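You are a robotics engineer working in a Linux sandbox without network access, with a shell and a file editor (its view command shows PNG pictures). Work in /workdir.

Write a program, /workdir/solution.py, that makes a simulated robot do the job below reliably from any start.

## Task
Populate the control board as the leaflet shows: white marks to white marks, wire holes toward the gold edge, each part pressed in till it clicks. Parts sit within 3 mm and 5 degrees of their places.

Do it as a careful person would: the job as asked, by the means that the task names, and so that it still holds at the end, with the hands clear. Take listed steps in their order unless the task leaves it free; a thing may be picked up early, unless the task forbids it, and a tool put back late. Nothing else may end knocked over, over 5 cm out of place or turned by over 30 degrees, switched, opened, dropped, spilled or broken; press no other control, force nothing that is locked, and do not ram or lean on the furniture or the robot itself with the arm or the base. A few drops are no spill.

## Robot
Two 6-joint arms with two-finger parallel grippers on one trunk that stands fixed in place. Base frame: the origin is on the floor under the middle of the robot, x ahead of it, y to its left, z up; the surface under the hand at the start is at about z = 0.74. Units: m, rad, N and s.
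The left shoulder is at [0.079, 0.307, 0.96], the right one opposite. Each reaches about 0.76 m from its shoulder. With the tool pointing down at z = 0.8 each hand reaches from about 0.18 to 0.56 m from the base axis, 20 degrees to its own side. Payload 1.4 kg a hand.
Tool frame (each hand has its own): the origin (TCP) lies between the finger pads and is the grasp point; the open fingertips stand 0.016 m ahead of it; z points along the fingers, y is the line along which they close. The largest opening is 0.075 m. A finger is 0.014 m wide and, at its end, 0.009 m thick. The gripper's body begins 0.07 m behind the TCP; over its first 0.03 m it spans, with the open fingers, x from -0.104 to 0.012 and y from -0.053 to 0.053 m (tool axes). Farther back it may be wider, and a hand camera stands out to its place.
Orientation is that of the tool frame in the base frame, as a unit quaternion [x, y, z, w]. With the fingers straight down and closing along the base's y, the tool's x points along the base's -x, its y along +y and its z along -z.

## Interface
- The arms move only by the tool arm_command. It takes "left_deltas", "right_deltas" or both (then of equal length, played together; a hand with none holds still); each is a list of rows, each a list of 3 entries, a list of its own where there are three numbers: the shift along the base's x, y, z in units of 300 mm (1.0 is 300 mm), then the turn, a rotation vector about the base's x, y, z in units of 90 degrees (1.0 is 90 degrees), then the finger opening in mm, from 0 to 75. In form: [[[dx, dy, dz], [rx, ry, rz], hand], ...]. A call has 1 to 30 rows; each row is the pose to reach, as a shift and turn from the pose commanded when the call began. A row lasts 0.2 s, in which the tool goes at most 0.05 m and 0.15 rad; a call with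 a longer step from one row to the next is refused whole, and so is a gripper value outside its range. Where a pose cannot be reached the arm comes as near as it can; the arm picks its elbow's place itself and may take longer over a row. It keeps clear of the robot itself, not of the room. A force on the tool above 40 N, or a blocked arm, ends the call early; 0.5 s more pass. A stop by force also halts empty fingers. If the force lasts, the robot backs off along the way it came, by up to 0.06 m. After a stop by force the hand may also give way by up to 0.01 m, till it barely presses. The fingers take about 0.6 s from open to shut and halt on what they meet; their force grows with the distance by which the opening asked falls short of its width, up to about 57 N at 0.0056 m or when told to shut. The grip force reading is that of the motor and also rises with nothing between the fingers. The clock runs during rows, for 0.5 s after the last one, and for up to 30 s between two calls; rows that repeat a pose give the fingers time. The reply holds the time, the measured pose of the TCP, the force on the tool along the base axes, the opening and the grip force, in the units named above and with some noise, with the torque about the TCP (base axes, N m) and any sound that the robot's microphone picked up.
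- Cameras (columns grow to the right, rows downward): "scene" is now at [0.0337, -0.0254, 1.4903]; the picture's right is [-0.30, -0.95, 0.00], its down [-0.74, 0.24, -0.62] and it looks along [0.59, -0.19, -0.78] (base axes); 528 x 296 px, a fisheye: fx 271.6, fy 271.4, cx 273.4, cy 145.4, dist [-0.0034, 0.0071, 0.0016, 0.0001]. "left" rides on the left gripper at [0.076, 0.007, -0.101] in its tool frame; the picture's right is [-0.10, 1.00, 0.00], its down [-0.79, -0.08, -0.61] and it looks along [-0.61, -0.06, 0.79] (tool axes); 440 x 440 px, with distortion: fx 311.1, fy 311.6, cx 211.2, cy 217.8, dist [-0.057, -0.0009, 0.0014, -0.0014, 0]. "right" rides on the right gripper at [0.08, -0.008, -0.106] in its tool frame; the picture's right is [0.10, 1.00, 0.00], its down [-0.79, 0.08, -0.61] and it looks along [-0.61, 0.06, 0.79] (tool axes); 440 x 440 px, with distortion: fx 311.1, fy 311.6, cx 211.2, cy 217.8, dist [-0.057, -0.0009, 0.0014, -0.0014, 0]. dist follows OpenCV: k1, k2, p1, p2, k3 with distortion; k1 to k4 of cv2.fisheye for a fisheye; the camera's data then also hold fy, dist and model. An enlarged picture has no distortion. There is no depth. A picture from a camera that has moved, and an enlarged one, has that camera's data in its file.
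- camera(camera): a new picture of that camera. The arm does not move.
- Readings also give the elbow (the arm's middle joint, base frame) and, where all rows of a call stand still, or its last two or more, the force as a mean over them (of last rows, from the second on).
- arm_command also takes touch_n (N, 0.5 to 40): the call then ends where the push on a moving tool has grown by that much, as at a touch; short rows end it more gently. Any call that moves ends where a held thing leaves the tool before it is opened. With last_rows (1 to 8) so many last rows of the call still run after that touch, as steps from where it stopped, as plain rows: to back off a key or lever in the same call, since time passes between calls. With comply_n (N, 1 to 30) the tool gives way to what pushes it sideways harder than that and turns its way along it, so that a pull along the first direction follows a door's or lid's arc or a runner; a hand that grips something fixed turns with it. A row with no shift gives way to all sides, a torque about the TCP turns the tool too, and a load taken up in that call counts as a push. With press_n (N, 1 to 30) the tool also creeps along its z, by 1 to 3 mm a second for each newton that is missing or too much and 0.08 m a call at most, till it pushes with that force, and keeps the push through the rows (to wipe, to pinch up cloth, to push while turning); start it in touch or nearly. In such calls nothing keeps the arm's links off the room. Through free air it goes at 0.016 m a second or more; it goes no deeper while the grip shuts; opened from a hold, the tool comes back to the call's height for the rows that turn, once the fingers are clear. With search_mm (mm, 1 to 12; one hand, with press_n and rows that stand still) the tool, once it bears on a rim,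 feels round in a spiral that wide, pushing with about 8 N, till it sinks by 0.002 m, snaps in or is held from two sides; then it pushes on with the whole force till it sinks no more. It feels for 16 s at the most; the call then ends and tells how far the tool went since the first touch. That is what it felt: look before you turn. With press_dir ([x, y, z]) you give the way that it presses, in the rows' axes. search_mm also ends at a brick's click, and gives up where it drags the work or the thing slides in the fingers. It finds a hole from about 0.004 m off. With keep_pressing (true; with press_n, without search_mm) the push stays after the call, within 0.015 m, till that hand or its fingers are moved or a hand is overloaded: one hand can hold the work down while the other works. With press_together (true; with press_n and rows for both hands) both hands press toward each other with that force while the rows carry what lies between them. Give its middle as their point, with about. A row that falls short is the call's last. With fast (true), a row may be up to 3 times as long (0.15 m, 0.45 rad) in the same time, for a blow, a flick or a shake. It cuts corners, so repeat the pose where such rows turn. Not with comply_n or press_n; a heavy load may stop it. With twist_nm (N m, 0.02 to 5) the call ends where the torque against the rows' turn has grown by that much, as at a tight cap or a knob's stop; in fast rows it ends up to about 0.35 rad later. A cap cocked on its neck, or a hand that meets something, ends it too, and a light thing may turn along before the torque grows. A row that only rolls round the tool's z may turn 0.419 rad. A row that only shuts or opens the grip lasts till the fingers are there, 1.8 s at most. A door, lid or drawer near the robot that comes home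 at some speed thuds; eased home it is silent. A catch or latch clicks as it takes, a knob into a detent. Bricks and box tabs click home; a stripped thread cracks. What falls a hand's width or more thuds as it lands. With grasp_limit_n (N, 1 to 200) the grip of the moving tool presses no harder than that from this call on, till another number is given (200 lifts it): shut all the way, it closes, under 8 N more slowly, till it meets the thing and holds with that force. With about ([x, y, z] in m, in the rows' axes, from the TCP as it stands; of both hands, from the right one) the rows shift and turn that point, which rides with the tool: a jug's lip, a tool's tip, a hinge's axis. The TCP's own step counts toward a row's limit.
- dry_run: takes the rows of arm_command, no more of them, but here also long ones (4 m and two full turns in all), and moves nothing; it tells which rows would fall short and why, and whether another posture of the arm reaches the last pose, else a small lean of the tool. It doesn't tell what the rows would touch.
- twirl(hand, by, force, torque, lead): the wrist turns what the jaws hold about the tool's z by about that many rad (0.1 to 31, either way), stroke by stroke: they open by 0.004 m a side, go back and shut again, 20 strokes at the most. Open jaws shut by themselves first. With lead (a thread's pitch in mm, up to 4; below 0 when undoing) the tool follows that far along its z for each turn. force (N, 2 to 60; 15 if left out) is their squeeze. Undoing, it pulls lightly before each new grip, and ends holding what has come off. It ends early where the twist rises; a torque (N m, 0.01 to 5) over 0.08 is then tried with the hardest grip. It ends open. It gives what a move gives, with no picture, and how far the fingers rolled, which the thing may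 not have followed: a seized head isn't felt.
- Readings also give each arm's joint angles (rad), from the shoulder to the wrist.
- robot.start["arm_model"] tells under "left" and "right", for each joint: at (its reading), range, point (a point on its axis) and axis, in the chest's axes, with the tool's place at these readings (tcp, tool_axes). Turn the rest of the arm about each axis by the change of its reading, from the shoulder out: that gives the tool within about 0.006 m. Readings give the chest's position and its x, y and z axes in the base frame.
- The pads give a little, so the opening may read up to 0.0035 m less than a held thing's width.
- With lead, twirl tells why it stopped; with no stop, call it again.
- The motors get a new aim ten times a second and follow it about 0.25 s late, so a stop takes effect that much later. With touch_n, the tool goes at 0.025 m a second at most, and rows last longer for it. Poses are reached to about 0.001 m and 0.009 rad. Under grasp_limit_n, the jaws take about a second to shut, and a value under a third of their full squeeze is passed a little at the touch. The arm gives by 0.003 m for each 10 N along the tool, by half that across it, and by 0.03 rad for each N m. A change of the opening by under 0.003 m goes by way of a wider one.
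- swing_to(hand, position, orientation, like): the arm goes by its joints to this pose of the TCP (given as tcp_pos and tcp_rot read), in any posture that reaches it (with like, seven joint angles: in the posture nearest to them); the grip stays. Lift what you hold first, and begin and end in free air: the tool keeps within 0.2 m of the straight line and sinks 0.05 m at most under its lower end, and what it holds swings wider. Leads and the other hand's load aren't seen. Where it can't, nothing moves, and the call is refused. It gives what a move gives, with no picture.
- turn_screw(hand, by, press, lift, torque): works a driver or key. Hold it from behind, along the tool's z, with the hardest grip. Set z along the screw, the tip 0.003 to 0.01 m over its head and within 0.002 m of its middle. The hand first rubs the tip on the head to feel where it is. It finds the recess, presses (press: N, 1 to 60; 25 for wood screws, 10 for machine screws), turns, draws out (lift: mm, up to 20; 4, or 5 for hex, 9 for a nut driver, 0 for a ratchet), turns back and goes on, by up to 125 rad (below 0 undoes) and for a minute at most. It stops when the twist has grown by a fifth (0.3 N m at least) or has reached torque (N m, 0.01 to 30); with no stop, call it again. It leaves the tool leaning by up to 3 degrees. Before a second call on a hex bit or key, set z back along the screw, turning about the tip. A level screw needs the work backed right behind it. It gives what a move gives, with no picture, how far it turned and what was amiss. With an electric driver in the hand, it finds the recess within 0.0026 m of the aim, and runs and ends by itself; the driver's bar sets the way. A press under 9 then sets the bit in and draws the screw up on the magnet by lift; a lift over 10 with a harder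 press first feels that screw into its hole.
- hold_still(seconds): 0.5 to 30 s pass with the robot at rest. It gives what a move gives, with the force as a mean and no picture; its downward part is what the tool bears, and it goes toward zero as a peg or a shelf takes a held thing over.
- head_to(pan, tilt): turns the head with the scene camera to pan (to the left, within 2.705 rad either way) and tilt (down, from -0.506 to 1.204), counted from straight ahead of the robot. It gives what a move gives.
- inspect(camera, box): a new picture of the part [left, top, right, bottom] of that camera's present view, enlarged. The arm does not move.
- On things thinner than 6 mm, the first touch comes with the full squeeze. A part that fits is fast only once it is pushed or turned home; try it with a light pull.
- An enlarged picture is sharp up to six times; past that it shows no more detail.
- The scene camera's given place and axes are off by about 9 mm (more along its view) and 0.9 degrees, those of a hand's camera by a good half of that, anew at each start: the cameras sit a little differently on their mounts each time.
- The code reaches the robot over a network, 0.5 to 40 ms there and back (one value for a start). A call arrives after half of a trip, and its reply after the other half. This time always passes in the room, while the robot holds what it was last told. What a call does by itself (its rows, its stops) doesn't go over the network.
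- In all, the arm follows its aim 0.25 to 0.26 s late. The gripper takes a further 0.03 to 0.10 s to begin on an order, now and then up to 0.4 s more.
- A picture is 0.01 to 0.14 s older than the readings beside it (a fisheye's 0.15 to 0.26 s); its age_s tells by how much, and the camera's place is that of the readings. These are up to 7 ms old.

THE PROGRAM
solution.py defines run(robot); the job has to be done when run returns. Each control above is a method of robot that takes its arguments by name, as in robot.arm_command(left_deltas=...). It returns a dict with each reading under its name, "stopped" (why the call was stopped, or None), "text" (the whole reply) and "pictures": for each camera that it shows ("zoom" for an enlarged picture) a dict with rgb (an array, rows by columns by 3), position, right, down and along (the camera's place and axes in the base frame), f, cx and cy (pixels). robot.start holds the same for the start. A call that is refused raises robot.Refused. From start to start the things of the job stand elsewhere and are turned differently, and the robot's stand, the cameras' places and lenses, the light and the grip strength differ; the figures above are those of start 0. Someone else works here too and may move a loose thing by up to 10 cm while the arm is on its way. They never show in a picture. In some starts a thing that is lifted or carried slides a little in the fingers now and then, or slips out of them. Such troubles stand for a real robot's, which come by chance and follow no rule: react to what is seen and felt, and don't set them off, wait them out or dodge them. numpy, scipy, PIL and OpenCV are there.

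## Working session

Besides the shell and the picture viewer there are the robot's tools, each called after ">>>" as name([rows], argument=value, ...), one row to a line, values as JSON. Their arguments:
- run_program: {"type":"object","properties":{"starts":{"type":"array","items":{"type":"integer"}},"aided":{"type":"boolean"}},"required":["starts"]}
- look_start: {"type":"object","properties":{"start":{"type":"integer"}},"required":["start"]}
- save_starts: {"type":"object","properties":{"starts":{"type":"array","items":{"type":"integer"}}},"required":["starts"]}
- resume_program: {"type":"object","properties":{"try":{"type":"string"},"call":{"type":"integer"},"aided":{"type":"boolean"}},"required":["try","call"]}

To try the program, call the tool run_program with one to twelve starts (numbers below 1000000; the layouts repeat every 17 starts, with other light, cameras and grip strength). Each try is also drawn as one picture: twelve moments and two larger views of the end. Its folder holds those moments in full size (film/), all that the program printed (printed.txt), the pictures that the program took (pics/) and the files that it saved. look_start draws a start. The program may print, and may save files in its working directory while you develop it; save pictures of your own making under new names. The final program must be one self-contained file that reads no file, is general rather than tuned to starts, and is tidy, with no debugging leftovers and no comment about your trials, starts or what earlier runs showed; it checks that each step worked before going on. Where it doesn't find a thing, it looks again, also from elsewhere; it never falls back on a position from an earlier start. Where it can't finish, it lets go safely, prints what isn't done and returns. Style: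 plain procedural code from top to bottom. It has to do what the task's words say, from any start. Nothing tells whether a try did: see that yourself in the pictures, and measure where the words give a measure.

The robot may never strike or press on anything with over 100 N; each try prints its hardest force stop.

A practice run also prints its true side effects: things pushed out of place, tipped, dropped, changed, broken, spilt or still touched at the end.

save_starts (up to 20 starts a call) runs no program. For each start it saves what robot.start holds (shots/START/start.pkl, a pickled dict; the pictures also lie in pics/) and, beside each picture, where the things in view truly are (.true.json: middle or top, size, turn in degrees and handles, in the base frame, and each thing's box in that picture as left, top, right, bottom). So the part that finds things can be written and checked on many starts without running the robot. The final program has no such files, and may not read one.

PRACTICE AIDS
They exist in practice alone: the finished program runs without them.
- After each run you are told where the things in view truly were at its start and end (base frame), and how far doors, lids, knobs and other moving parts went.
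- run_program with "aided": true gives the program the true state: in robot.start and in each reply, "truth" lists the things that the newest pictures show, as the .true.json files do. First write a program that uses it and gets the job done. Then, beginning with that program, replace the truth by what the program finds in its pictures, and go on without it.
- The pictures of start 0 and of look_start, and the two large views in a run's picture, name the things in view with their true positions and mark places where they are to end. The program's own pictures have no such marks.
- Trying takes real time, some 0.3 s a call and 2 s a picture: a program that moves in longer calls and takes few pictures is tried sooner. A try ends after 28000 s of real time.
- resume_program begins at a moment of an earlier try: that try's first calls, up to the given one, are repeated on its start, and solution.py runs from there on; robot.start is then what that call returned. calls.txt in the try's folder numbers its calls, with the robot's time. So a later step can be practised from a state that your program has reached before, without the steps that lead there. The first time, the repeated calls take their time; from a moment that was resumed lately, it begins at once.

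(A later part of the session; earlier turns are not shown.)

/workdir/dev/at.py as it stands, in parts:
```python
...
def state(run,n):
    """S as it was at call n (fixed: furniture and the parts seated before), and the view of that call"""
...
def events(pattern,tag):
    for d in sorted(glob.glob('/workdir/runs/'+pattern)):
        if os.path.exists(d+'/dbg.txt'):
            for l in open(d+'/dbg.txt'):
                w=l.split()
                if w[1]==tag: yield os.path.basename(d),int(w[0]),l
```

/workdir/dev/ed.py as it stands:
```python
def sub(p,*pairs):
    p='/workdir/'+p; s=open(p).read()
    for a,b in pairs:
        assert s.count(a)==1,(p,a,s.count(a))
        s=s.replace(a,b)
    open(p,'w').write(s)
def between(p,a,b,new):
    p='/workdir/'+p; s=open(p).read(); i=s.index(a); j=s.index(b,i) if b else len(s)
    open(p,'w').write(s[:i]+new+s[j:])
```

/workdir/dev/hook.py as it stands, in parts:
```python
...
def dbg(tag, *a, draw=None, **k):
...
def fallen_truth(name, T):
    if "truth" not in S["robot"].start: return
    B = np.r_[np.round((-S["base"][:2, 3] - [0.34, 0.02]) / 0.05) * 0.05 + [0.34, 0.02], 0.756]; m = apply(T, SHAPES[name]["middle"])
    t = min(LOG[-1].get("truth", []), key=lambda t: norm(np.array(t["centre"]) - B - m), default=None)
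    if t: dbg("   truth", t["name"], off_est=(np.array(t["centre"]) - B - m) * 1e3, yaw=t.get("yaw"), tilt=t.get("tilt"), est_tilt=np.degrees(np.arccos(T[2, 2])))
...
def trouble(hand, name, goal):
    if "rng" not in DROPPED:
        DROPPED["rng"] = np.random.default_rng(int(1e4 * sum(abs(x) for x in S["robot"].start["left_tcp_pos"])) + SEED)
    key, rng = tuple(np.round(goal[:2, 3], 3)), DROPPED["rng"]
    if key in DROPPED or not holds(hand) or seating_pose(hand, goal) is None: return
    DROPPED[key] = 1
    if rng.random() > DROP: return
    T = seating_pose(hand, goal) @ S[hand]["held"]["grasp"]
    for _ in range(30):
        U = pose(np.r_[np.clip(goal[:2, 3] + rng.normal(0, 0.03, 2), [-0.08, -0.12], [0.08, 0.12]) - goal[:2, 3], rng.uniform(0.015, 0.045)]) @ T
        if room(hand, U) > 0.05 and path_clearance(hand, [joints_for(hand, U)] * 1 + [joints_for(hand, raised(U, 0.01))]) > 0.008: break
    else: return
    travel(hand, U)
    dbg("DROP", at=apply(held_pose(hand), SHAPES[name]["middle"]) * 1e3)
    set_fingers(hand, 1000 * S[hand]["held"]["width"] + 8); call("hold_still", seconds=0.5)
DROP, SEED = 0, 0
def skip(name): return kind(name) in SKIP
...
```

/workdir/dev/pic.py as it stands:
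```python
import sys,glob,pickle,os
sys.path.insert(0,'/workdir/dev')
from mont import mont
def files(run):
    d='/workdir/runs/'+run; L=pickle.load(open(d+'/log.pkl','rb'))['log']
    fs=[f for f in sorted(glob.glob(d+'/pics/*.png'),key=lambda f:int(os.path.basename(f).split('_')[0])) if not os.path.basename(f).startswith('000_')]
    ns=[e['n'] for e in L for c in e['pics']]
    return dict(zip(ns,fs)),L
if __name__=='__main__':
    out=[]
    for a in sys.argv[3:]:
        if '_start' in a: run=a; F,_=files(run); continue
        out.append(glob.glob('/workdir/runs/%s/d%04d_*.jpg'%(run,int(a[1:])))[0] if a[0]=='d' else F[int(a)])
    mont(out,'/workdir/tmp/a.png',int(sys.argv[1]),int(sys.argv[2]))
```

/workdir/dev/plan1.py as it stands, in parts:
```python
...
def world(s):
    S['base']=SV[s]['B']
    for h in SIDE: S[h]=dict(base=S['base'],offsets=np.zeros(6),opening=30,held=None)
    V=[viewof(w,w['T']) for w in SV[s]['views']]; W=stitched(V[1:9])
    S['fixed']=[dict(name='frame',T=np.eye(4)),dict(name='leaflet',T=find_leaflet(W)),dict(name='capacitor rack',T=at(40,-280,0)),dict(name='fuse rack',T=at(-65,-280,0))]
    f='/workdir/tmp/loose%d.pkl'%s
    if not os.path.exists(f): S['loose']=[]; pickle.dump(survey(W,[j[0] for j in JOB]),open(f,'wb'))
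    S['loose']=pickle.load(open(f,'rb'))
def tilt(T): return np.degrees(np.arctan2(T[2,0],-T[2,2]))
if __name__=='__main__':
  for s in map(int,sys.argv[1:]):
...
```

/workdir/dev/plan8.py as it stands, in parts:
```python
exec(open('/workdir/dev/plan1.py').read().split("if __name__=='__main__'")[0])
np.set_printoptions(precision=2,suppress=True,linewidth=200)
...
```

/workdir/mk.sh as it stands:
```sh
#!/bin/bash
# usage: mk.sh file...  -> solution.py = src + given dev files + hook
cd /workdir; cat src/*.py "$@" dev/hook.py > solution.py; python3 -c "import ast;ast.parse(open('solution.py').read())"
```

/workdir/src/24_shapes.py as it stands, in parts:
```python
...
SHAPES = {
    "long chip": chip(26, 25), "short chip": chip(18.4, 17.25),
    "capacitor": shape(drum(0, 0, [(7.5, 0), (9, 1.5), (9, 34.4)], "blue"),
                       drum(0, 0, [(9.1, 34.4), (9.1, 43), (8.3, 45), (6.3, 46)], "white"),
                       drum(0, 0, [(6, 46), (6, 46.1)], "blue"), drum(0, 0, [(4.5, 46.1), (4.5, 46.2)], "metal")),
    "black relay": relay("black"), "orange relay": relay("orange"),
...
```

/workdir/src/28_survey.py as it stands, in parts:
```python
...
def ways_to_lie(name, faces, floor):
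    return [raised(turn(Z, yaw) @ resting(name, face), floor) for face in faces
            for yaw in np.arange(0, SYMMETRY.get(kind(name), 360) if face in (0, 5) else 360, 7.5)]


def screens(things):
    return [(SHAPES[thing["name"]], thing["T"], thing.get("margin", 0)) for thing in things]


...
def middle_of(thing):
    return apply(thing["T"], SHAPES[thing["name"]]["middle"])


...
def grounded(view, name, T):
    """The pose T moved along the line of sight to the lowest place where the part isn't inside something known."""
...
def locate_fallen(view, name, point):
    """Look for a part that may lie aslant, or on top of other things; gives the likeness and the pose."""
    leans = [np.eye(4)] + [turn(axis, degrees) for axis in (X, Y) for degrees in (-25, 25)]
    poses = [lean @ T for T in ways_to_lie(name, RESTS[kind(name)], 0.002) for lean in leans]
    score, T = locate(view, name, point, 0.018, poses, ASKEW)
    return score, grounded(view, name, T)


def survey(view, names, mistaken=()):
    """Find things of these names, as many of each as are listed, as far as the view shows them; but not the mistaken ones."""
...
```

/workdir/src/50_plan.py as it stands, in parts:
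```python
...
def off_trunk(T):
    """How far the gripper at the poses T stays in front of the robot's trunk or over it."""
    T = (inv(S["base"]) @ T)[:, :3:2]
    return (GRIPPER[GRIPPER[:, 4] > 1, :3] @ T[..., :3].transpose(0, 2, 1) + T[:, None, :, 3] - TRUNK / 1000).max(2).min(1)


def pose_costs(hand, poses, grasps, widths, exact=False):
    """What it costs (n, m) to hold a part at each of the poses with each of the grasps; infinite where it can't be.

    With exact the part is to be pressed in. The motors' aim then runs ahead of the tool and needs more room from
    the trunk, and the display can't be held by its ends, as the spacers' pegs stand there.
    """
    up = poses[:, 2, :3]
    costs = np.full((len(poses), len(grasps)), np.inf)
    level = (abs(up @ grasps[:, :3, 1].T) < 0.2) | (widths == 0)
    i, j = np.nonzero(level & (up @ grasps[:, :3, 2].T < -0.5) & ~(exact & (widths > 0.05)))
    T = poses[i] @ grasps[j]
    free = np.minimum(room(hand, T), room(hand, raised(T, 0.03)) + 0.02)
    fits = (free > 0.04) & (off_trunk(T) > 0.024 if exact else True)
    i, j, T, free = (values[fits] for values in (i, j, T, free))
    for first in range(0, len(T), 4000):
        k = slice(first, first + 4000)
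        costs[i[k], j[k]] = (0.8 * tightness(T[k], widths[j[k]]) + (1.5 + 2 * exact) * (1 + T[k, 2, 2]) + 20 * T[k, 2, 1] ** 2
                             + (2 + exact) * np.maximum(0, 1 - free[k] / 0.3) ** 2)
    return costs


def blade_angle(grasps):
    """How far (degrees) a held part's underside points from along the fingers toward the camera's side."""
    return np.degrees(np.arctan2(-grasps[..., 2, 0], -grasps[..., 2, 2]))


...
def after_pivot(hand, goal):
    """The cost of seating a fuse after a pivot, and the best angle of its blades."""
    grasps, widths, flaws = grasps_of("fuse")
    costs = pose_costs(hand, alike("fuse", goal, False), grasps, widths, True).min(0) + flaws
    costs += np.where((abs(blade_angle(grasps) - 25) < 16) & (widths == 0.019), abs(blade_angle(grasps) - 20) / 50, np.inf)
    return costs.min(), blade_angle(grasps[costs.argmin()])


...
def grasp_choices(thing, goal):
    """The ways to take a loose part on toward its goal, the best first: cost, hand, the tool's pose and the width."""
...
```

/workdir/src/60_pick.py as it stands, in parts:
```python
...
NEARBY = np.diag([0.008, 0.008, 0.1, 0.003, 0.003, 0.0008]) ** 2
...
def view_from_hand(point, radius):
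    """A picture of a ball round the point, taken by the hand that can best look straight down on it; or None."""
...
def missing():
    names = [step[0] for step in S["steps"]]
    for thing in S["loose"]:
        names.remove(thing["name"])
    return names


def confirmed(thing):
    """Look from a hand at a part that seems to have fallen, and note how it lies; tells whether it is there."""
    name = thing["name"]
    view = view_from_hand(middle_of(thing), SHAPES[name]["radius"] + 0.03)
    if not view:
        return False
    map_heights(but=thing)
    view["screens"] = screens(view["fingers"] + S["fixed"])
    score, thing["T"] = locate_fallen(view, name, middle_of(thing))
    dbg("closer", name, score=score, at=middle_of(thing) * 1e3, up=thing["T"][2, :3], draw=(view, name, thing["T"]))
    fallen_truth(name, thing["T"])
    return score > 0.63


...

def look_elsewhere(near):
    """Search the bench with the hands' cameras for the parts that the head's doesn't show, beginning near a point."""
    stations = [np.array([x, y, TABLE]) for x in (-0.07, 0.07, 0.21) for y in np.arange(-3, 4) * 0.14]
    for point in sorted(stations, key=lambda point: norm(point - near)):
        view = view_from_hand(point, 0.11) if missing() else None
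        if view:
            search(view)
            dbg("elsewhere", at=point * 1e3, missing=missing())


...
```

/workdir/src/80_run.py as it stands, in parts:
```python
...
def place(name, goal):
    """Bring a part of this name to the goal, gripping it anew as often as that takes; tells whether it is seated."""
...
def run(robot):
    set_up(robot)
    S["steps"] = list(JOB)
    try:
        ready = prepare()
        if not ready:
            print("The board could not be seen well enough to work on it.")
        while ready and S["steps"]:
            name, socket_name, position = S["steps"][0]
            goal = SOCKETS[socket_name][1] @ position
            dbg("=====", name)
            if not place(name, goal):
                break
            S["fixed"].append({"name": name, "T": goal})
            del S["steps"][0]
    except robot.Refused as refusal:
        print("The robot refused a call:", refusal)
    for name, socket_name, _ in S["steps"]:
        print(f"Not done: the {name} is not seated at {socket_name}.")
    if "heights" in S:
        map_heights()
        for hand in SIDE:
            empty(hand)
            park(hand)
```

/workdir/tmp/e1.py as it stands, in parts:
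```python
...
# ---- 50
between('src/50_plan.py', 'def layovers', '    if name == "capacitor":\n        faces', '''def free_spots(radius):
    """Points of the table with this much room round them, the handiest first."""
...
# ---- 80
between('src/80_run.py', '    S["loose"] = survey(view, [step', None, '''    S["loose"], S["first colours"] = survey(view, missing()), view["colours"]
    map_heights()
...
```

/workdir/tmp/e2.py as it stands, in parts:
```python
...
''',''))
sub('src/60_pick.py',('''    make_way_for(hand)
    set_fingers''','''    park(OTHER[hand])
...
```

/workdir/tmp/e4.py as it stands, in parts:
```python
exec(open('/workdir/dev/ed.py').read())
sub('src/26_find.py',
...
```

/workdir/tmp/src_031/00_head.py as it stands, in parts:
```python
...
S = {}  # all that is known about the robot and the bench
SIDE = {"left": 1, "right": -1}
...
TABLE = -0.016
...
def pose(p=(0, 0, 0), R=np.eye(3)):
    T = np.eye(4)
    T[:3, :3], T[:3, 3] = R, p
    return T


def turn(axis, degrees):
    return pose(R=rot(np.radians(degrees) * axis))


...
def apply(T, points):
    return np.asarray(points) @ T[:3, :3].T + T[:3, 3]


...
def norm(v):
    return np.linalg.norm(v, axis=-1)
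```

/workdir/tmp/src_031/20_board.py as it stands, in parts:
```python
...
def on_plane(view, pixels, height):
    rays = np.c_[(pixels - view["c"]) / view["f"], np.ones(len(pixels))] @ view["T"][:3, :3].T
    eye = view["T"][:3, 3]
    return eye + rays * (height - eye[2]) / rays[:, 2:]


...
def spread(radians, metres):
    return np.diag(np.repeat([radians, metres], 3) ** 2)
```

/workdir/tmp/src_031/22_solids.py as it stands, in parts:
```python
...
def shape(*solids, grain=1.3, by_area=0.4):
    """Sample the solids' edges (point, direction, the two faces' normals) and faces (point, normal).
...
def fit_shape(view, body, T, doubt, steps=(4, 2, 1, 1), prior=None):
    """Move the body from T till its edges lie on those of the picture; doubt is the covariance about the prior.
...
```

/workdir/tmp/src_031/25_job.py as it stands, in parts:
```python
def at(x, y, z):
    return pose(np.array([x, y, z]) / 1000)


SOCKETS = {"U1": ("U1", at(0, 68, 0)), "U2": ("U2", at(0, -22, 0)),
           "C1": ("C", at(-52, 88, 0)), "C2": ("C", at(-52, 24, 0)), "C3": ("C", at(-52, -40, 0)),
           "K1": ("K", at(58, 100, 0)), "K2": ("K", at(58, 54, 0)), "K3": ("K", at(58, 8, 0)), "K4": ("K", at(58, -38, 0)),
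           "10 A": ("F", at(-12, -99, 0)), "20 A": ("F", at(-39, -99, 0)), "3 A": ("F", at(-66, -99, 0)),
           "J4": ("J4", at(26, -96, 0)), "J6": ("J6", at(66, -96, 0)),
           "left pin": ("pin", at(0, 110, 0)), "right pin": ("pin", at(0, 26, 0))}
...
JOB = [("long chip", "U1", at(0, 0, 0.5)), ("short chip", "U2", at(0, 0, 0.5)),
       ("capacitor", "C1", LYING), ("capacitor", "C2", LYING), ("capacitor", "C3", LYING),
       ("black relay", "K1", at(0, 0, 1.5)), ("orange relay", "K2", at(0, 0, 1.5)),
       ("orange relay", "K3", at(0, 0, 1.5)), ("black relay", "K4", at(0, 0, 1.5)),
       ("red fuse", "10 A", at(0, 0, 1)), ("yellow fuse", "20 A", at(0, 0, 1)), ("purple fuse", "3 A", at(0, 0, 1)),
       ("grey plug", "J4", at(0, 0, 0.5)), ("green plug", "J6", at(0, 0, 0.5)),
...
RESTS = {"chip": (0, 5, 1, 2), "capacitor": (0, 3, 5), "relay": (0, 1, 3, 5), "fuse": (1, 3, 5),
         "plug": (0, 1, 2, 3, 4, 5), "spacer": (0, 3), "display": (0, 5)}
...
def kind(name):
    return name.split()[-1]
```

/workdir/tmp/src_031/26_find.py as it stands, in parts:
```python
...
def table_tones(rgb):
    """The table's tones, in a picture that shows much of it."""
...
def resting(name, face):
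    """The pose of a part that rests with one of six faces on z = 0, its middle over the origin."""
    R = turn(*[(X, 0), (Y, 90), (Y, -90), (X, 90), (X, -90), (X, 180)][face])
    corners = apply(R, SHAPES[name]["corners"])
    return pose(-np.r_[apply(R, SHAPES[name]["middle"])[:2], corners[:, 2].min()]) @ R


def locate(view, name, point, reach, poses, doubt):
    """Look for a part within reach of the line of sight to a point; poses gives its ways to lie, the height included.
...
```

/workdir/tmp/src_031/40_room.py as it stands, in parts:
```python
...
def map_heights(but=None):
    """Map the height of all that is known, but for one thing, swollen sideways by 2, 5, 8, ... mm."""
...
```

```bash
cd /workdir && python3 - <<'E'
exec(open('dev/ed.py').read())
sub('src/50_plan.py',('off_trunk(T) > 0.024','off_trunk(T) > 0.021'),('(abs(blade_angle(grasps) - 25) < 16)','(abs(blade_angle(grasps) - 20) < 21)'))
E
./mk.sh; sed -i 's/^world(8).*/raise SystemExit/' dev/plan8.py; OMP_NUM_THREADS=1 timeout 550 python3 dev/plan8.py | grep -o "3 A [^;]*"; awk '/===== cap/{c++} c==2' runs/032_start34/dbg.txt | grep -v "wipe\|dragged\|board ok=True\|eased" | cut -c1-150 | head -30;  awk '/===== purple/{f=1} /===== grey/{f=0} f' runs/032_start39/dbg.txt | grep -v "wipe\|dragged\|board ok=True\|eased" | cut -c1-150 | head -32; awk '/===== orange/{c++} c==2' runs/032_start36/dbg.txt | grep -v "wipe\|dragged\|board ok=True\|eased" | cut -c1-120 | head -42
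```

```text
3 A [0.0, 0.0] [[0.3, 5.0], [0.3, 5.0]] [0.0, 0.0]
3 A [0.0, 0.0] [[0.3, 5.0], [0.3, 5.0]] [0.0, 0.0]
167 ===== capacitor
168 choice right cost=3.87 tilt=35.00 width=18.00 at=[  40.6 -230.    11.1]
171 seen capacitor score=0.84 shift=[-1.3 -2.4 -0.3] yaw=0
174 down miss=[-10.2   8.6   3.   -2.6  -1.2  -1.2] height=18.60 spare=10
176 down again miss=[-5.8 10.8  0.4 -2.5 -1.3 -1.5]
177 shut gap=16.00 width=18.00
180 layover None
180 LOST
181       ! None stopped in row 2 (right hand): the held thing left the tool; the commanded pose is now the measured one []
192    fallen capacitor score=0.81 at=[  53.3 -444.1   -2.4]
192 survey [('capacitor', 0.76), ('black relay', 0.75)]
195 closer capacitor score=0.85 at=[  55.2 -449.2   -6.1] up=[0.2 1.  0.1]
196 choice right cost=1.31 tilt=-30.93 width=18.00 at=[  55.2 -449.2   -6.1]
199 seen capacitor score=0.84 shift=[-1.2 -1.2 -0. ] yaw=0.61
202 down miss=[-2.7 -7.5 -3.5  1.9 -2.   2.9] height=7.62 spare=10
204 down again miss=[ 0.2 -1.3  2.   1.5 -0.9  1.6]
205 shut gap=16.10 width=18.00
209 grasp score=0.76 change=[ -5.1 -48.6  -4.9  -2.5   0.2   0.7]
213 entered miss=[-0.8 -0.7 11.7] tilt=-32.21
214 pressed force=5 miss=[-8.9  4.7 -2.4 -1.  -0.6  4.3] felt=[0.  0.3 3.2]
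215       ! snap None []
215 pressed force=12 miss=[-14.4   2.7  -4.7  -0.7  -1.7  -2.7] felt=[-0.1  0.7 12.8]
218 left clicked=True
465 ===== purple fuse
466 choice right cost=4.02 tilt=5.00 width=19.00 at=[-132.6 -245.9  -13.3]
469 seen purple fuse score=0.91 shift=[-0.2  0.3  0.1] yaw=1.55
472 down miss=[ 3.5 -3.3  0.5  0.4  0.3 -0.1] height=0.60 spare=10
473 shut gap=17.50 width=19.00
475 grasp score=0.72 change=[-2.6  5.4  1.7  1.1  0.   0.7]
479 set down cost=4.01 at=[ -20.  -373.6    0.5] miss=[ 5.2  3.2 -1.1 -2.3 -0.4  0.3]
481 layover (np.int64(219), np.int64(0), np.int64(0))
482 choice right cost=1.00 tilt=15.00 width=19.00 at=[ -20.  -380.   -13.3]
486 seen purple fuse score=0.93 shift=[-3.1 -0.8 -0.2] yaw=-0.23
488 down miss=[-0.8 -1.2 -3.3 -1.2 -0.7 -0.2] height=0.60 spare=10
489 shut gap=17.60 width=19.00
491 grasp score=0.76 change=[  1.  -22.   -5.2   0.3   0.2   1.1]
491 pivot start=73.74 end=20.00 hinge=[-4.3  0.2 14.7] ok=-45.00 x=[ 43.9 -96.   19.6]
492       ! None stopped in row 19 (right hand): the held thing left the tool; the commanded pose is now the measured one []
492 LOST
502 survey []
503 choice left cost=4.40 tilt=-30.00 width=19.00 at=[ -34.5 -207.7  -13.3]
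507 seen purple fuse score=0.84 shift=[-1.8  0.3  0.7] yaw=0.66
511 down miss=[-2.9 -1.7 -3.7  0.4 -2.2  0. ] height=0.60 spare=10
512 shut gap=17.40 width=19.00
514 grasp score=0.63 change=[-5.8  7.1  3.4  0.5  0.2 -0.2]
518 set down cost=4.21 at=[ 20.1 371.    0.8] miss=[ 3.1  5.2  0.5 -2.7 -0.4  1.7]
520 layover (np.int64(201), np.int64(0), np.int64(0))
521 choice left cost=1.00 tilt=15.00 width=19.00 at=[ 20.  380.  -13.3]
525 seen purple fuse score=0.93 shift=[-1.  -0.8  0.2] yaw=-0.32
527 down miss=[ 2.5 -7.3  3.8  1.6 -0.3  1.2] height=0.60 spare=10
528 shut gap=17.20 width=19.00
530 grasp score=0.76 change=[ 3.3 -9.4  3.3 -1.3  0.3  1.7]
530 pivot start=74.46 end=20.00 hinge=[-4.1  0.2 14.8] ok=-45.00 x=[ 44.1 -96.   19.5]
554 grasp score=0.63 change=[   2.4 -128.8   -7.1   -0.6   -0.    -0.6]
554 pivoted angle=12.62 tool=-45.06 hinge=[-3.5  0.2 12.8]
307 ===== orange relay
308 choice left cost=1.76 tilt=-45.02 width=21.00 at=[273.1 208.5  -1.3]
311 seen orange relay score=0.93 shift=[1.6 0.3 1.9] yaw=1.32
313 down miss=[-4.2  9.   0.5 -2.6 -1.5 -4.1] height=7.30 spare=10
314 down again miss=[-0.7 -4.2  1.5  1.8  0.8  0.2]
315 shut gap=19.50 width=21.00
320 grasp score=0.34 change=[ -3.6 -33.1   1.7   3.3   0.6  -7.5]
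324 entered miss=[ 1.4 -1.7  7.1] tilt=-43.10
327 entered miss=[ 2.3 -0.7  7.1] tilt=-43.10
329 entered miss=[ 1.6 -2.8  7. ] tilt=-43.10
333 entered miss=[ 0.4 -1.2  7.3] tilt=-43.10
336 entered miss=[ 0.7 -1.6  7.4] tilt=-43.10
339 board ok=False
339 entered miss=[ 0.3 -1.   7.1] tilt=-43.10
340 pressed force=5 miss=[-2.9 -4.5 -2.3  0.1 -0.6  5.7] felt=[ 0.6 -0.6  7.8]
341 pressed force=12 miss=[ 0.8 -1.5 -2.3 -0.8  0.3  3.7] felt=[-0.5  1.3 13.9]
345 wiggle travel=13.10
348 grasp score=0.37 change=[ 2.6 92.8 -0.7 -0.6  1.1  3.7]
351 entered miss=[ 1.4 -2.9  5.3] tilt=-48.42
353 entered miss=[-0.9 -1.9  3.3] tilt=-48.42
355 entered miss=[ 1.2 -1.8  4.5] tilt=-48.42
358 board ok=False
358 entered miss=[-0.3 -0.1  3. ] tilt=-48.42
359 pressed force=5 miss=[ 3.   2.1  1.5 -1.   0.3  1.7] felt=[-0.5  0.9  6.6]
360 pressed force=12 miss=[ 7.4  4.7 -2.3 -2.6  0.4 -0.6] felt=[-0.5  1.1 13.5]
361 pressed force=19 miss=[10.2 12.5 -1.  -4.6  1.3 -2.2] felt=[-0.5  1.3 21.1]
365 wiggle travel=12.19
372 set down cost=3.52 at=[ 73.6 447.6   5.6] miss=[-0.2  3.1  3.6 -1.2 -1.3 -0.5]
374 layover (np.int64(211), np.int64(0), np.int64(1))
375 choice left cost=0.01 tilt=0.00 width=21.00 at=[ 80.  440.   -1.3]
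379 seen orange relay score=0.97 shift=[ 1.4 -7.2 -0.2] yaw=0.35
382 down miss=[-0.7 -0.4  0.4 -1.6 -1.4 -1. ] height=13.50 spare=10
383 down again miss=[-2.9  4.   0.3  0.3 -0.5 -0.6]
384 shut gap=19.60 width=21.00
389 grasp score=0.75 change=[ 0.7  1.1  3.9 -0.4  0.6  0.2]
394 entered miss=[ 0.  -1.2  5.4] tilt=-0.06
399 entered miss=[-0.1 -0.   5.6] tilt=-0.06
400 pressed force=5 miss=[-3.7 -7.4 -4.2 -0.8 -0.3  2.7] felt=[-3.3  2.7  6.4]
401 pressed force=12 miss=[-3.2 -5.3 -2.2 -1.  -0.4 -0.6] felt=[-0.3 -0.3 12.8]
402       ! snap None []
402 pressed force=19 miss=[-0.3  1.3 -4.1 -1.7 -0.1 -5.2] felt=[-1.5  0.7 18.2]
405 left clicked=True
```

```bash
cd /workdir && cat > dev/plan9.py <<'E'
exec(open('/workdir/dev/plan1.py').read().split("if __name__=='__main__'")[0])
world(10); full=S['loose']; base=S['fixed']
for name in sys.argv[1].split(','):
    k=[j[0] for j in JOB].index(name); gl=SOCKETS[JOB[k][1]][1]@JOB[k][2]
    S['fixed']=base+[dict(name=n,T=SOCKETS[s][1]@p) for n,s,p in JOB[:k]]
    for face in RESTS[kind(name)]:
        out=[]; t0=time.time()
        for yaw in (0,50,100,200,290):
            th=dict(name=name,T=pose([-0.02,0.2,TABLE])@turn(Z,yaw)@resting(name,face),fallen=False)
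            S['loose']=[t for t in full if t['name'] in [j[0] for j in JOB[k+1:]] and norm(middle_of(t)-middle_of(th))>0.07]+[th]
            r=grasp_choices(th,gl); out.append('%.1f'%r[0][0] if r else '-')
        print(name,face,out,'%.0fs'%(time.time()-t0),flush=True)
E
(OMP_NUM_THREADS=1 timeout 550 python3 dev/plan9.py "long chip,black relay,spacer,display" > tmp/o1.txt &  OMP_NUM_THREADS=1 timeout 550 python3 dev/plan9.py "green plug,red fuse,capacitor" > tmp/o2.txt; wait); cat tmp/o1.txt tmp/o2.txt
```

```text
long chip 0 ['0.4', '0.4', '0.4', '0.5', '0.5'] 1s
long chip 5 ['-', '-', '-', '-', '-'] 23s
long chip 1 ['-', '-', '-', '-', '-'] 27s
long chip 2 ['-', '-', '-', '-', '-'] 23s
black relay 0 ['0.0', '0.0', '0.0', '0.0', '0.0'] 1s
black relay 1 ['5.6', '5.6', '3.9', '4.7', '5.4'] 20s
black relay 3 ['3.9', '4.3', '4.3', '1.3', '2.0'] 8s
black relay 5 ['8.1', '8.2', '8.2', '5.2', '6.0'] 21s
spacer 0 ['0.0', '0.0', '0.0', '0.0', '0.0'] 1s
spacer 3 ['7.9', '8.1', '8.1', '7.9', '7.9'] 13s
display 0 ['0.0', '0.0', '0.0', '0.0', '0.0'] 1s
display 5 ['-', '-', '-', '-', '-'] 13s
green plug 0 ['0.9', '0.9', '1.2', '3.7', '0.9'] 2s
green plug 1 ['8.2', '5.8', '5.2', '8.2', '8.2'] 33s
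green plug 2 ['8.2', '8.2', '8.2', '8.2', '5.2'] 33s
green plug 3 ['7.6', '7.6', '7.6', '4.6', '5.5'] 29s
green plug 4 ['4.6', '5.2', '5.2', '5.8', '5.8'] 31s
green plug 5 ['7.3', '9.6', '8.3', '9.1', '9.8'] 29s
red fuse 1 ['1.0', '1.0', '1.0', '4.0', '4.0'] 7s
red fuse 3 ['5.2', '6.1', '6.1', '5.2', '5.0'] 33s
red fuse 5 ['-', '-', '-', '-', '-'] 32s
capacitor 0 ['3.9', '3.9', '3.9', '3.9', '3.9'] 1s
capacitor 3 ['1.3', '1.3', '1.4', '2.6', '2.6'] 1s
capacitor 5 ['2.0', '2.0', '2.0', '2.0', '2.0'] 1s
```

```bash
cd /workdir && cat > dev/flip1.py <<'E'
exec(open('/workdir/dev/at.py').read())
for pat in sys.argv[1:]:
  out=[]
  for run,n,l in events(pat,'seen'):
    if 'relay' not in l: continue
    name=l.split('seen ')[1].split(' score')[0]; v=state(run,n); v['screens']=screens(v['fingers']); v['table']=table_tones(v['rgb'])
    p=on_plane(v,np.array([v['rgb'].shape[1::-1]])/2,0)[0]
    sc,T=locate(v,name,p,0.016,ways_to_lie(name,(0,),TABLE),NEARBY)
    if sc<0.6: continue
    s2,U=locate(v,name,apply(T,SHAPES[name]['middle']),0.006,[T@at(0,0,29.5)@turn(Y,180)],NEARBY)
    F=T@at(0,0,35)@turn(Y,180)
    G,_,e2=fit_shape(v,SHAPES[name],F,spread(0.02,0.002),(2,1)); e1=fit_shape(v,SHAPES[name],T,spread(0.02,0.002),(2,1))[2]
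    out.append('%s%.2f/%.2f e%.2f/%.2f'%(name[0],sc,s2,e1,e2))
  print(pat,' '.join(out),flush=True)
E
OMP_NUM_THREADS=1 timeout 550 python3 dev/flip1.py 031_start7 '032_start3[4-7]'
```

```text
031_start7 b0.93/0.70 e0.96/0.54 b0.95/0.84 e0.97/0.83 b0.96/0.91 e0.96/0.90 b0.95/0.92 e0.96/0.89 b0.95/0.90 e0.94/0.85 b0.90/0.92 e0.95/0.87 b0.95/0.92 e0.95/0.89 b0.95/0.92 e0.96/0.89 b0.94/0.91 e0.96/0.88 b0.95/0.92 e0.96/0.88 b0.95/0.91 e0.96/0.89 b0.94/0.91 e0.94/0.89 o0.95/0.76 e0.89/0.57 o0.61/0.52 e0.52/0.35 o0.97/0.76 e0.93/0.58
032_start3[4-7] b0.93/0.72 e0.95/0.58 o0.96/0.72 e0.93/0.49 o0.96/0.72 e0.92/0.53 b0.83/0.64 e0.87/0.56 b0.93/0.71 e0.96/0.63 o0.96/0.72 e0.93/0.50 o0.96/0.72 e0.93/0.50 b0.90/0.68 e0.95/0.57 b0.94/0.70 e0.97/0.62 o0.96/0.71 e0.94/0.53 o0.93/0.72 e0.89/0.51 o0.97/0.72 e0.94/0.52 b0.84/0.59 e0.94/0.56 b0.86/0.66 e0.89/0.56 o0.97/0.76 e0.93/0.59 o0.95/0.73 e0.92/0.51 b0.91/0.65 e0.92/0.55 b0.91/0.65 e0.94/0.55
```

```bash
cd /workdir && python3 - <<'E'
exec(open('dev/ed.py').read())
between('src/60_pick.py','def confirmed','def look_elsewhere','''def look_closely(thing):
    """Look from a hand at a part that may have fallen, and note how it lies; gives how well the picture shows it."""
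    name, body = thing["name"], SHAPES[thing["name"]]
    view = view_from_hand(middle_of(thing), body["radius"] + 0.03)
    if not view:
        return 0
    map_heights(but=thing)
    view["screens"] = screens(view["fingers"] + S["fixed"])
    score, T = locate_fallen(view, name, middle_of(thing))
    if kind(name) == "relay" and T[2, 2] > 0.7:
        # From above, a relay with its pins up has all the edges of an upright one, and those of the pins besides.
        upright, flipped = (fit_shape(view, body, U, spread(0.02, 0.002), (2, 1)) for U in (T, T @ at(0, 0, 35) @ turn(Y, 180)))
        T = grounded(view, name, flipped[0]) if flipped[2] > 0.8 * upright[2] else T
    if thing["fallen"] or score > 0.63 and T[2, :3] @ thing["T"][2, :3] < 0.95:
        thing.update(T=T, fallen=True)
    dbg("closer", name, score=score, at=middle_of(thing) * 1e3, up=T[2, :3], fallen=thing["fallen"], draw=(view, name, T))
    fallen_truth(name, T)
    return score


def search(view):
    """Note the missing parts that the view shows, and make sure of those that may lie otherwise than it seems."""
    mistaken = []
    for _ in range(3):
        found, count = survey(view, missing(), mistaken), len(mistaken)
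        dbg("survey", [(t["name"], round(float(t["score"]), 2)) for t in found if t["score"] < 0.8 or t["fallen"]])
        S["loose"] += found
        map_heights()
        for thing in found:
            as_seen = dict(thing)
            boxy = thing["name"] == S["steps"][0][0] and kind(thing["name"]) in ("chip", "relay", "plug")
            if (thing["fallen"] or boxy) and look_closely(thing) < 0.63 and thing["fallen"]:
                mistaken.append(as_seen)
                S["loose"] = [other for other in S["loose"] if other is not thing]
            map_heights()
        if len(mistaken) == count:
            return


''')
sub('dev/hook.py',('    if rng.random() > DROP: return','    if rng.random() > DROP.get(kind(name), 0): return'),('DROP, SEED = 0, 0','DROP, SEED = {"relay": 0.5, "plug": 1, "spacer": 1}, 0'))
sub('src/80_run.py',('''            if not place(name, goal):
                break
''','''            if not place(name, goal) and not go_on(name):
                break
'''))
open('dev/hook.py','a').write('''def go_on(name):
    print("FAILED", name)
    if not DROP or any(S[h]["held"] for h in SIDE): return False
    for thing in [thing for thing in S["loose"] if thing["name"] == name][:1]:
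        S["loose"] = [other for other in S["loose"] if other is not thing]; S["fixed"].append(thing)
    return True
''')
E
./mk.sh; cat dev/r.py
```

```text
import sys,re
# r.py RUN_start [a b]: compact story of the parts that were dropped or lost
L=open('/workdir/runs/%s/dbg.txt'%sys.argv[1]).read().split('\n')[:-1]
a,b=(int(x) for x in sys.argv[2:4]) if len(sys.argv)>2 else (0,1e9)
parts=[]
for l in L:
    if l.split()[1]=='=====': parts.append([])
    if parts and a<=int(l.split()[0])<=b: parts[-1].append(l)
for P in parts:
    if len(sys.argv)<3 and not any(l.split()[1] in('DROP','LOST','drag') for l in P): continue
    out=[];prev=''
    for l in P:
        w=l.split(); k=w[1]; t=re.sub(r'\s+',' ',l.split(k,1)[1]).replace('[ ','[').strip()
        t=re.sub(r'(-?\d+)\.\d*(?=[ \]])',r'\1',t) if k in('DROP','drag','choice','set') else t
        g=lambda n: re.search(n+r'=(\[[^]]*\]|\S+)',t).group(1)
        if k=='=====': out.append('\n%s %s:'%(w[0],t))
        elif k=='DROP': out.append('DROP@%s'%w[0])
        elif k=='survey': out.append('\n   %s survey%s'%(w[0],re.sub(r"[ ']",'',t).replace('[]','')))
        elif k=='closer': out.append('closer(%s %s %s up%s)'%(t.split(' score')[0][:9],g('score'),g('at'),g('up')))
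        elif k=='truth' and prev=='closer': out.append('T(%s tilt%s)'%(g('off_est'),g('tilt')))
        elif k=='choice': out.append('pick@%s(%s c%s t%s w%s)'%(w[0],w[2][0],g('cost'),g('tilt'),g('width')))
        elif k=='seen': out.append('seen%s'%g('score'))
        elif k=='shut': out.append('shut%s'%g('gap'))
        elif k=='drag': out.append('DRAG@%s(%s after%s %s)'%(w[0],w[2][0],g('after'),g('shift')))
        elif k=='no': out.append('NOCHOICE')
        elif k=='elsewhere': out.append('e')
        elif k=='layover': out.append('lay' if 'None' not in t else 'NOLAY')
        elif k=='left': out.append('OK' if 'True' in t else 'NOCLICK')
        elif k=='stands': out.append('stands%s'%g('score'))
        elif k in('LOST','thumb','wiggle','pivot'): out.append(k)
        elif k=='!' and 'snap' not in t: out.append('!'+t[:12]+t.split('):')[-1][:22])
        prev=k
    txt=' '.join(out); ls=txt.split('\n')
    print('\n'.join(x[:260] for x in ls[1:7]+(['   ... %d more'%(len(ls)-8),ls[-1]] if len(ls)>8 else ls[7:])))
```

>>> run_program(starts=[42,40,5,9], aided=true)

```text
start 42: the program ran to its end; ended at 2158 s after 1419 calls; force stops 0; side effects: none; picture: runs/036_start42/film.png
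truly, at the start (base frame, m): long chip middle [0.654, 0.113, 0.745], turned -1.0 degrees; short chip middle [0.401, 0.349, 0.745], turned 88.0 degrees; round blue capacitor middle [0.53, -0.11, 0.767], turned -144.0 degrees; round blue capacitor middle [0.53, -0.16, 0.767], turned -144.0 degrees; round blue capacitor middle [0.53, -0.21, 0.767], turned -144.0 degrees; black plug-in relay middle [0.416, 0.42, 0.755], turned -152.0 degrees; orange plug-in relay middle [0.465, 0.459, 0.755], turned -168.0 degrees; black plug-in relay middle [0.518, 0.357, 0.755], turned -164.0 degrees; red plug-in fuse middle [0.585, -0.111, 0.743], turned -161.0 degrees; yellow plug-in fuse middle [0.628, -0.24, 0.743], turned 63.0 degrees; purple plug-in fuse middle [0.628, 0.056, 0.743], turned 1.0 degrees; green terminal plug middle [0.474, -0.214, 0.751], turned 150.0 degrees; grey terminal plug middle [0.493, -0.269, 0.751], turned -15.0 degrees; white spacer middle [0.551, -0.062, 0.754], turned 116.0 degrees; white spacer middle [0.373, -0.055, 0.754], turned -143.0 degrees; display module middle [0.549, 0.415, 0.745], turned -168.0 degrees
truly, at the end (base frame, m): long chip middle [0.49, 0.188, 0.762], turned -90.0 degrees; short chip middle [0.49, 0.098, 0.762], turned -90.0 degrees; round blue capacitor middle [0.438, 0.208, 0.767], turned -90.0 degrees; round blue capacitor middle [0.438, 0.144, 0.768], turned -90.0 degrees; round blue capacitor middle [0.438, 0.08, 0.767], turned -90.0 degrees; black plug-in relay middle [0.548, 0.082, 0.772], turned -90.0 degrees; orange plug-in relay middle [0.548, 0.128, 0.772], turned -90.0 degrees; orange plug-in relay middle [0.548, 0.174, 0.772], turned -90.0 degrees; black plug-in relay middle [0.548, 0.22, 0.772], turned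 -90.0 degrees; red plug-in fuse middle [0.478, 0.021, 0.767], turned 90.0 degrees; yellow plug-in fuse middle [0.451, 0.021, 0.767], turned 90.0 degrees; purple plug-in fuse middle [0.424, 0.021, 0.767], turned 90.0 degrees; green terminal plug middle [0.556, 0.024, 0.768], turned -90.0 degrees; white spacer middle [0.409, -0.069, 0.746], turned 90.0 degrees; white spacer middle [0.373, -0.055, 0.754], turned -143.0 degrees; display module middle [0.549, 0.415, 0.745], turned -168.0 degrees
FAILED grey plug
                     ~~~~^^^^^^^^^^^^^^^^^^^^^^^^^^^^^^^^^^
  File "solution.py", line 1985, in call
    if t - T0 > LIMIT: raise RuntimeError("dev time limit")
                       ^^^^^^^^^^^^^^^^^^^^^^^^^^^^^^^^^^^^
RuntimeError: dev time limit

start 40: the program ran to its end; ended at 2287 s after 1272 calls; force stops 0; side effects: none; picture: runs/036_start40/film.png
truly, at the start (base frame, m): long chip middle [0.429, 0.459, 0.745], turned -145.0 degrees; short chip middle [0.261, 0.429, 0.745], turned -34.0 degrees; round blue capacitor middle [0.38, -0.11, 0.767], turned -144.0 degrees; round blue capacitor middle [0.38, -0.16, 0.767], turned -144.0 degrees; round blue capacitor middle [0.38, -0.21, 0.767], turned -144.0 degrees; black plug-in relay middle [0.244, 0.322, 0.755], turned -75.0 degrees; orange plug-in relay middle [0.537, 0.508, 0.755], turned 77.0 degrees; orange plug-in relay middle [0.639, 0.35, 0.755], turned -122.0 degrees; black plug-in relay middle [0.545, 0.228, 0.755], turned 7.0 degrees; red plug-in fuse middle [0.223, -0.067, 0.743], turned -164.0 degrees; yellow plug-in fuse middle [0.205, 0.006, 0.743], turned 100.0 degrees; purple plug-in fuse middle [0.247, -0.202, 0.743], turned -61.0 degrees; green terminal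 plug middle [0.536, -0.001, 0.751], turned -86.0 degrees; grey terminal plug middle [0.218, -0.245, 0.751], turned -81.0 degrees; white spacer middle [0.392, -0.065, 0.754], turned -77.0 degrees; white spacer middle [0.421, -0.25, 0.754], turned 81.0 degrees
truly, at the end (base frame, m): long chip middle [0.34, 0.188, 0.763], turned -90.0 degrees; short chip middle [0.34, 0.098, 0.762], turned -90.0 degrees; round blue capacitor middle [0.288, 0.143, 0.767], turned -90.0 degrees; round blue capacitor middle [0.288, 0.079, 0.766], turned -90.0 degrees; round blue capacitor middle [0.288, 0.208, 0.767], turned -90.0 degrees; black plug-in relay middle [0.398, 0.082, 0.772], turned -90.0 degrees; orange plug-in relay middle [0.397, 0.174, 0.772], turned 90.0 degrees; orange plug-in relay middle [0.398, 0.128, 0.772], turned -90.0 degrees; black plug-in relay middle [0.397, 0.22, 0.772], turned -90.0 degrees; yellow plug-in fuse middle [0.301, 0.021, 0.767], turned 90.0 degrees; purple plug-in fuse middle [0.274, 0.021, 0.767], turned 90.0 degrees; green terminal plug middle [0.406, 0.024, 0.767], turned -90.0 degrees; grey terminal plug middle [0.344, 0.025, 0.763], turned 180.0 degrees; white spacer middle [0.34, 0.23, 0.77], turned 120.0 degrees; white spacer middle [0.366, 0.237, 0.762], turned 31.0 degrees; display module middle [0.478, 0.359, 0.745], turned -102.0 degrees
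FAILED grey plug
                     ~~~~^^^^^^^^^^^^^^^^^^^^^^^^^^^^^^^^^^
  File "solution.py", line 1985, in call
    if t - T0 > LIMIT: raise RuntimeError("dev time limit")
                       ^^^^^^^^^^^^^^^^^^^^^^^^^^^^^^^^^^^^
RuntimeError: dev time limit

start 5: the program ran to its end; ended at 2588 s after 1574 calls; force stops 0; side effects: none; picture: runs/036_start5/film.png
truly, at the start (base frame, m): long chip middle [0.33, 0.318, 0.745], turned 79.0 degrees; short chip middle [0.283, 0.283, 0.745], turned 129.0 degrees; round blue capacitor middle [0.43, -0.16, 0.767], turned -144.0 degrees; round blue capacitor middle [0.43, -0.21, 0.767], turned -144.0 degrees; round blue capacitor middle [0.43, -0.26, 0.767], turned -144.0 degrees; black plug-in relay middle [0.454, 0.253, 0.755], turned -150.0 degrees; orange plug-in relay middle [0.472, 0.337, 0.755], turned -127.0 degrees; orange plug-in relay middle [0.377, 0.262, 0.755], turned -46.0 degrees; black plug-in relay middle [0.426, 0.392, 0.755], turned -100.0 degrees; red plug-in fuse middle [0.617, -0.197, 0.743], turned -46.0 degrees; yellow plug-in fuse middle [0.299, -0.313, 0.743], turned -37.0 degrees; purple plug-in fuse middle [0.257, -0.175, 0.743], turned -25.0 degrees; green terminal plug middle [0.263, -0.108, 0.751], turned -25.0 degrees; grey terminal plug middle [0.566, -0.074, 0.751], turned 31.0 degrees; white spacer middle [0.379, -0.133, 0.754], turned 135.0 degrees; white spacer middle [0.522, -0.11, 0.754], turned 118.0 degrees
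truly, at the end (base frame, m): long chip middle [0.39, 0.138, 0.762], turned -90.0 degrees; short chip middle [0.39, 0.048, 0.763], turned -90.0 degrees; round blue capacitor middle [0.338, 0.093, 0.766], turned -90.0 degrees; round blue capacitor middle [0.338, 0.029, 0.767], turned -90.0 degrees; round blue capacitor middle [0.338, 0.157, 0.767], turned -90.0 degrees; black plug-in relay middle [0.408, 0.296, 0.75], turned 28.0 degrees; orange plug-in relay middle [0.448, 0.124, 0.772], turned -90.0 degrees; orange plug-in relay middle [0.448, 0.078, 0.772], turned -90.0 degrees; black plug-in relay middle [0.41, 0.507, 0.75], turned 125.0 degrees; red plug-in fuse middle [0.378, -0.03, 0.767], turned 90.0 degrees; green terminal plug middle [0.263, -0.108, 0.751], turned -25.0 degrees; grey terminal plug middle [0.423, 0.016, 0.767], turned -90.0 degrees; white spacer middle [0.522, -0.11, 0.754], turned 118.0 degrees; display module middle [0.568, 0.126, 0.745], turned 44.0 degrees; control board middle [0.39, 0.07, 0.763], turned -90.0 degrees; sticky notes middle [0.8, 0.49, 0.745], turned -70.0 degrees
FAILED black relay
FAILED black relay
^^^^^^^^^^^^^^^^^^^^^^^^^^^^^^^^^^^^^^^^^^^^^^^^^^^^^^^^^^^
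  File "solution.py", line 1985, in call
    if t - T0 > LIMIT: raise RuntimeError("dev time limit")
                       ^^^^^^^^^^^^^^^^^^^^^^^^^^^^^^^^^^^^
RuntimeError: dev time limit

start 9: the program ran to its end; ended at 2329 s after 1280 calls; force stops 6, the hardest at 46 N; side effects: none; picture: runs/036_start9/film.png
truly, at the start (base frame, m): long chip middle [0.387, 0.157, 0.745], turned -21.0 degrees; short chip middle [0.399, 0.252, 0.745], turned -105.0 degrees; round blue capacitor middle [0.53, -0.26, 0.767], turned -144.0 degrees; round blue capacitor middle [0.53, -0.36, 0.767], turned -144.0 degrees; black plug-in relay middle [0.665, 0.052, 0.755], turned -22.0 degrees; orange plug-in relay middle [0.545, 0.346, 0.755], turned 144.0 degrees; orange plug-in relay middle [0.542, 0.191, 0.755], turned 106.0 degrees; black plug-in relay middle [0.457, 0.236, 0.755], turned 93.0 degrees; red plug-in fuse middle [0.49, -0.23, 0.743], turned 45.0 degrees; yellow plug-in fuse middle [0.451, -0.291, 0.745], turned 123.0 degrees; purple plug-in fuse middle [0.419, -0.431, 0.743], turned 126.0 degrees; green terminal plug middle [0.378, -0.204, 0.751], turned -161.0 degrees; grey terminal plug middle [0.623, -0.195, 0.751], turned 74.0 degrees; white spacer middle [0.582, 0.154, 0.754], turned -53.0 degrees; white spacer middle [0.517, 0.149, 0.754], turned 65.0 degrees; display module middle [0.628, 0.245, 0.745], turned -84.0 degrees
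truly, at the end (base frame, m): long chip middle [0.49, 0.038, 0.762], turned -90.0 degrees; short chip middle [0.49, -0.052, 0.762], turned -90.0 degrees; round blue capacitor middle [0.438, -0.007, 0.767], turned -90.0 degrees; round blue capacitor middle [0.438, -0.07, 0.767], turned -90.0 degrees; round blue capacitor middle [0.438, 0.057, 0.767], turned -90.0 degrees; black plug-in relay middle [0.548, -0.068, 0.772], turned 91.0 degrees; orange plug-in relay middle [0.548, 0.024, 0.772], turned 90.0 degrees; orange plug-in relay middle [0.548, -0.022, 0.772], turned 90.0 degrees; black plug-in relay middle [0.548, 0.07, 0.772], turned 89.0 degrees; red plug-in fuse middle [0.478, -0.129, 0.767], turned 90.0 degrees; green terminal plug middle [0.52, -0.174, 0.758], turned -110.0 degrees; grey terminal plug middle [0.498, -0.118, 0.767], turned 0.0 degrees; white spacer middle [0.49, 0.08, 0.77], turned -158.0 degrees; white spacer middle [0.526, 0.051, 0.762], turned 43.0 degrees; display module middle [0.628, 0.245, 0.745], turned -84.0 degrees; control board middle [0.49, -0.03, 0.763], turned -90.0 degrees
FAILED grey plug
FAILED green plug
s_to(hand, rows[first:first + 25]), comply_n=30, **options)
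  File "solution.py", line 1985, in call
    if t - T0 > LIMIT: raise RuntimeError("dev time limit")
                       ^^^^^^^^^^^^^^^^^^^^^^^^^^^^^^^^^^^^
RuntimeError: dev time limit
```

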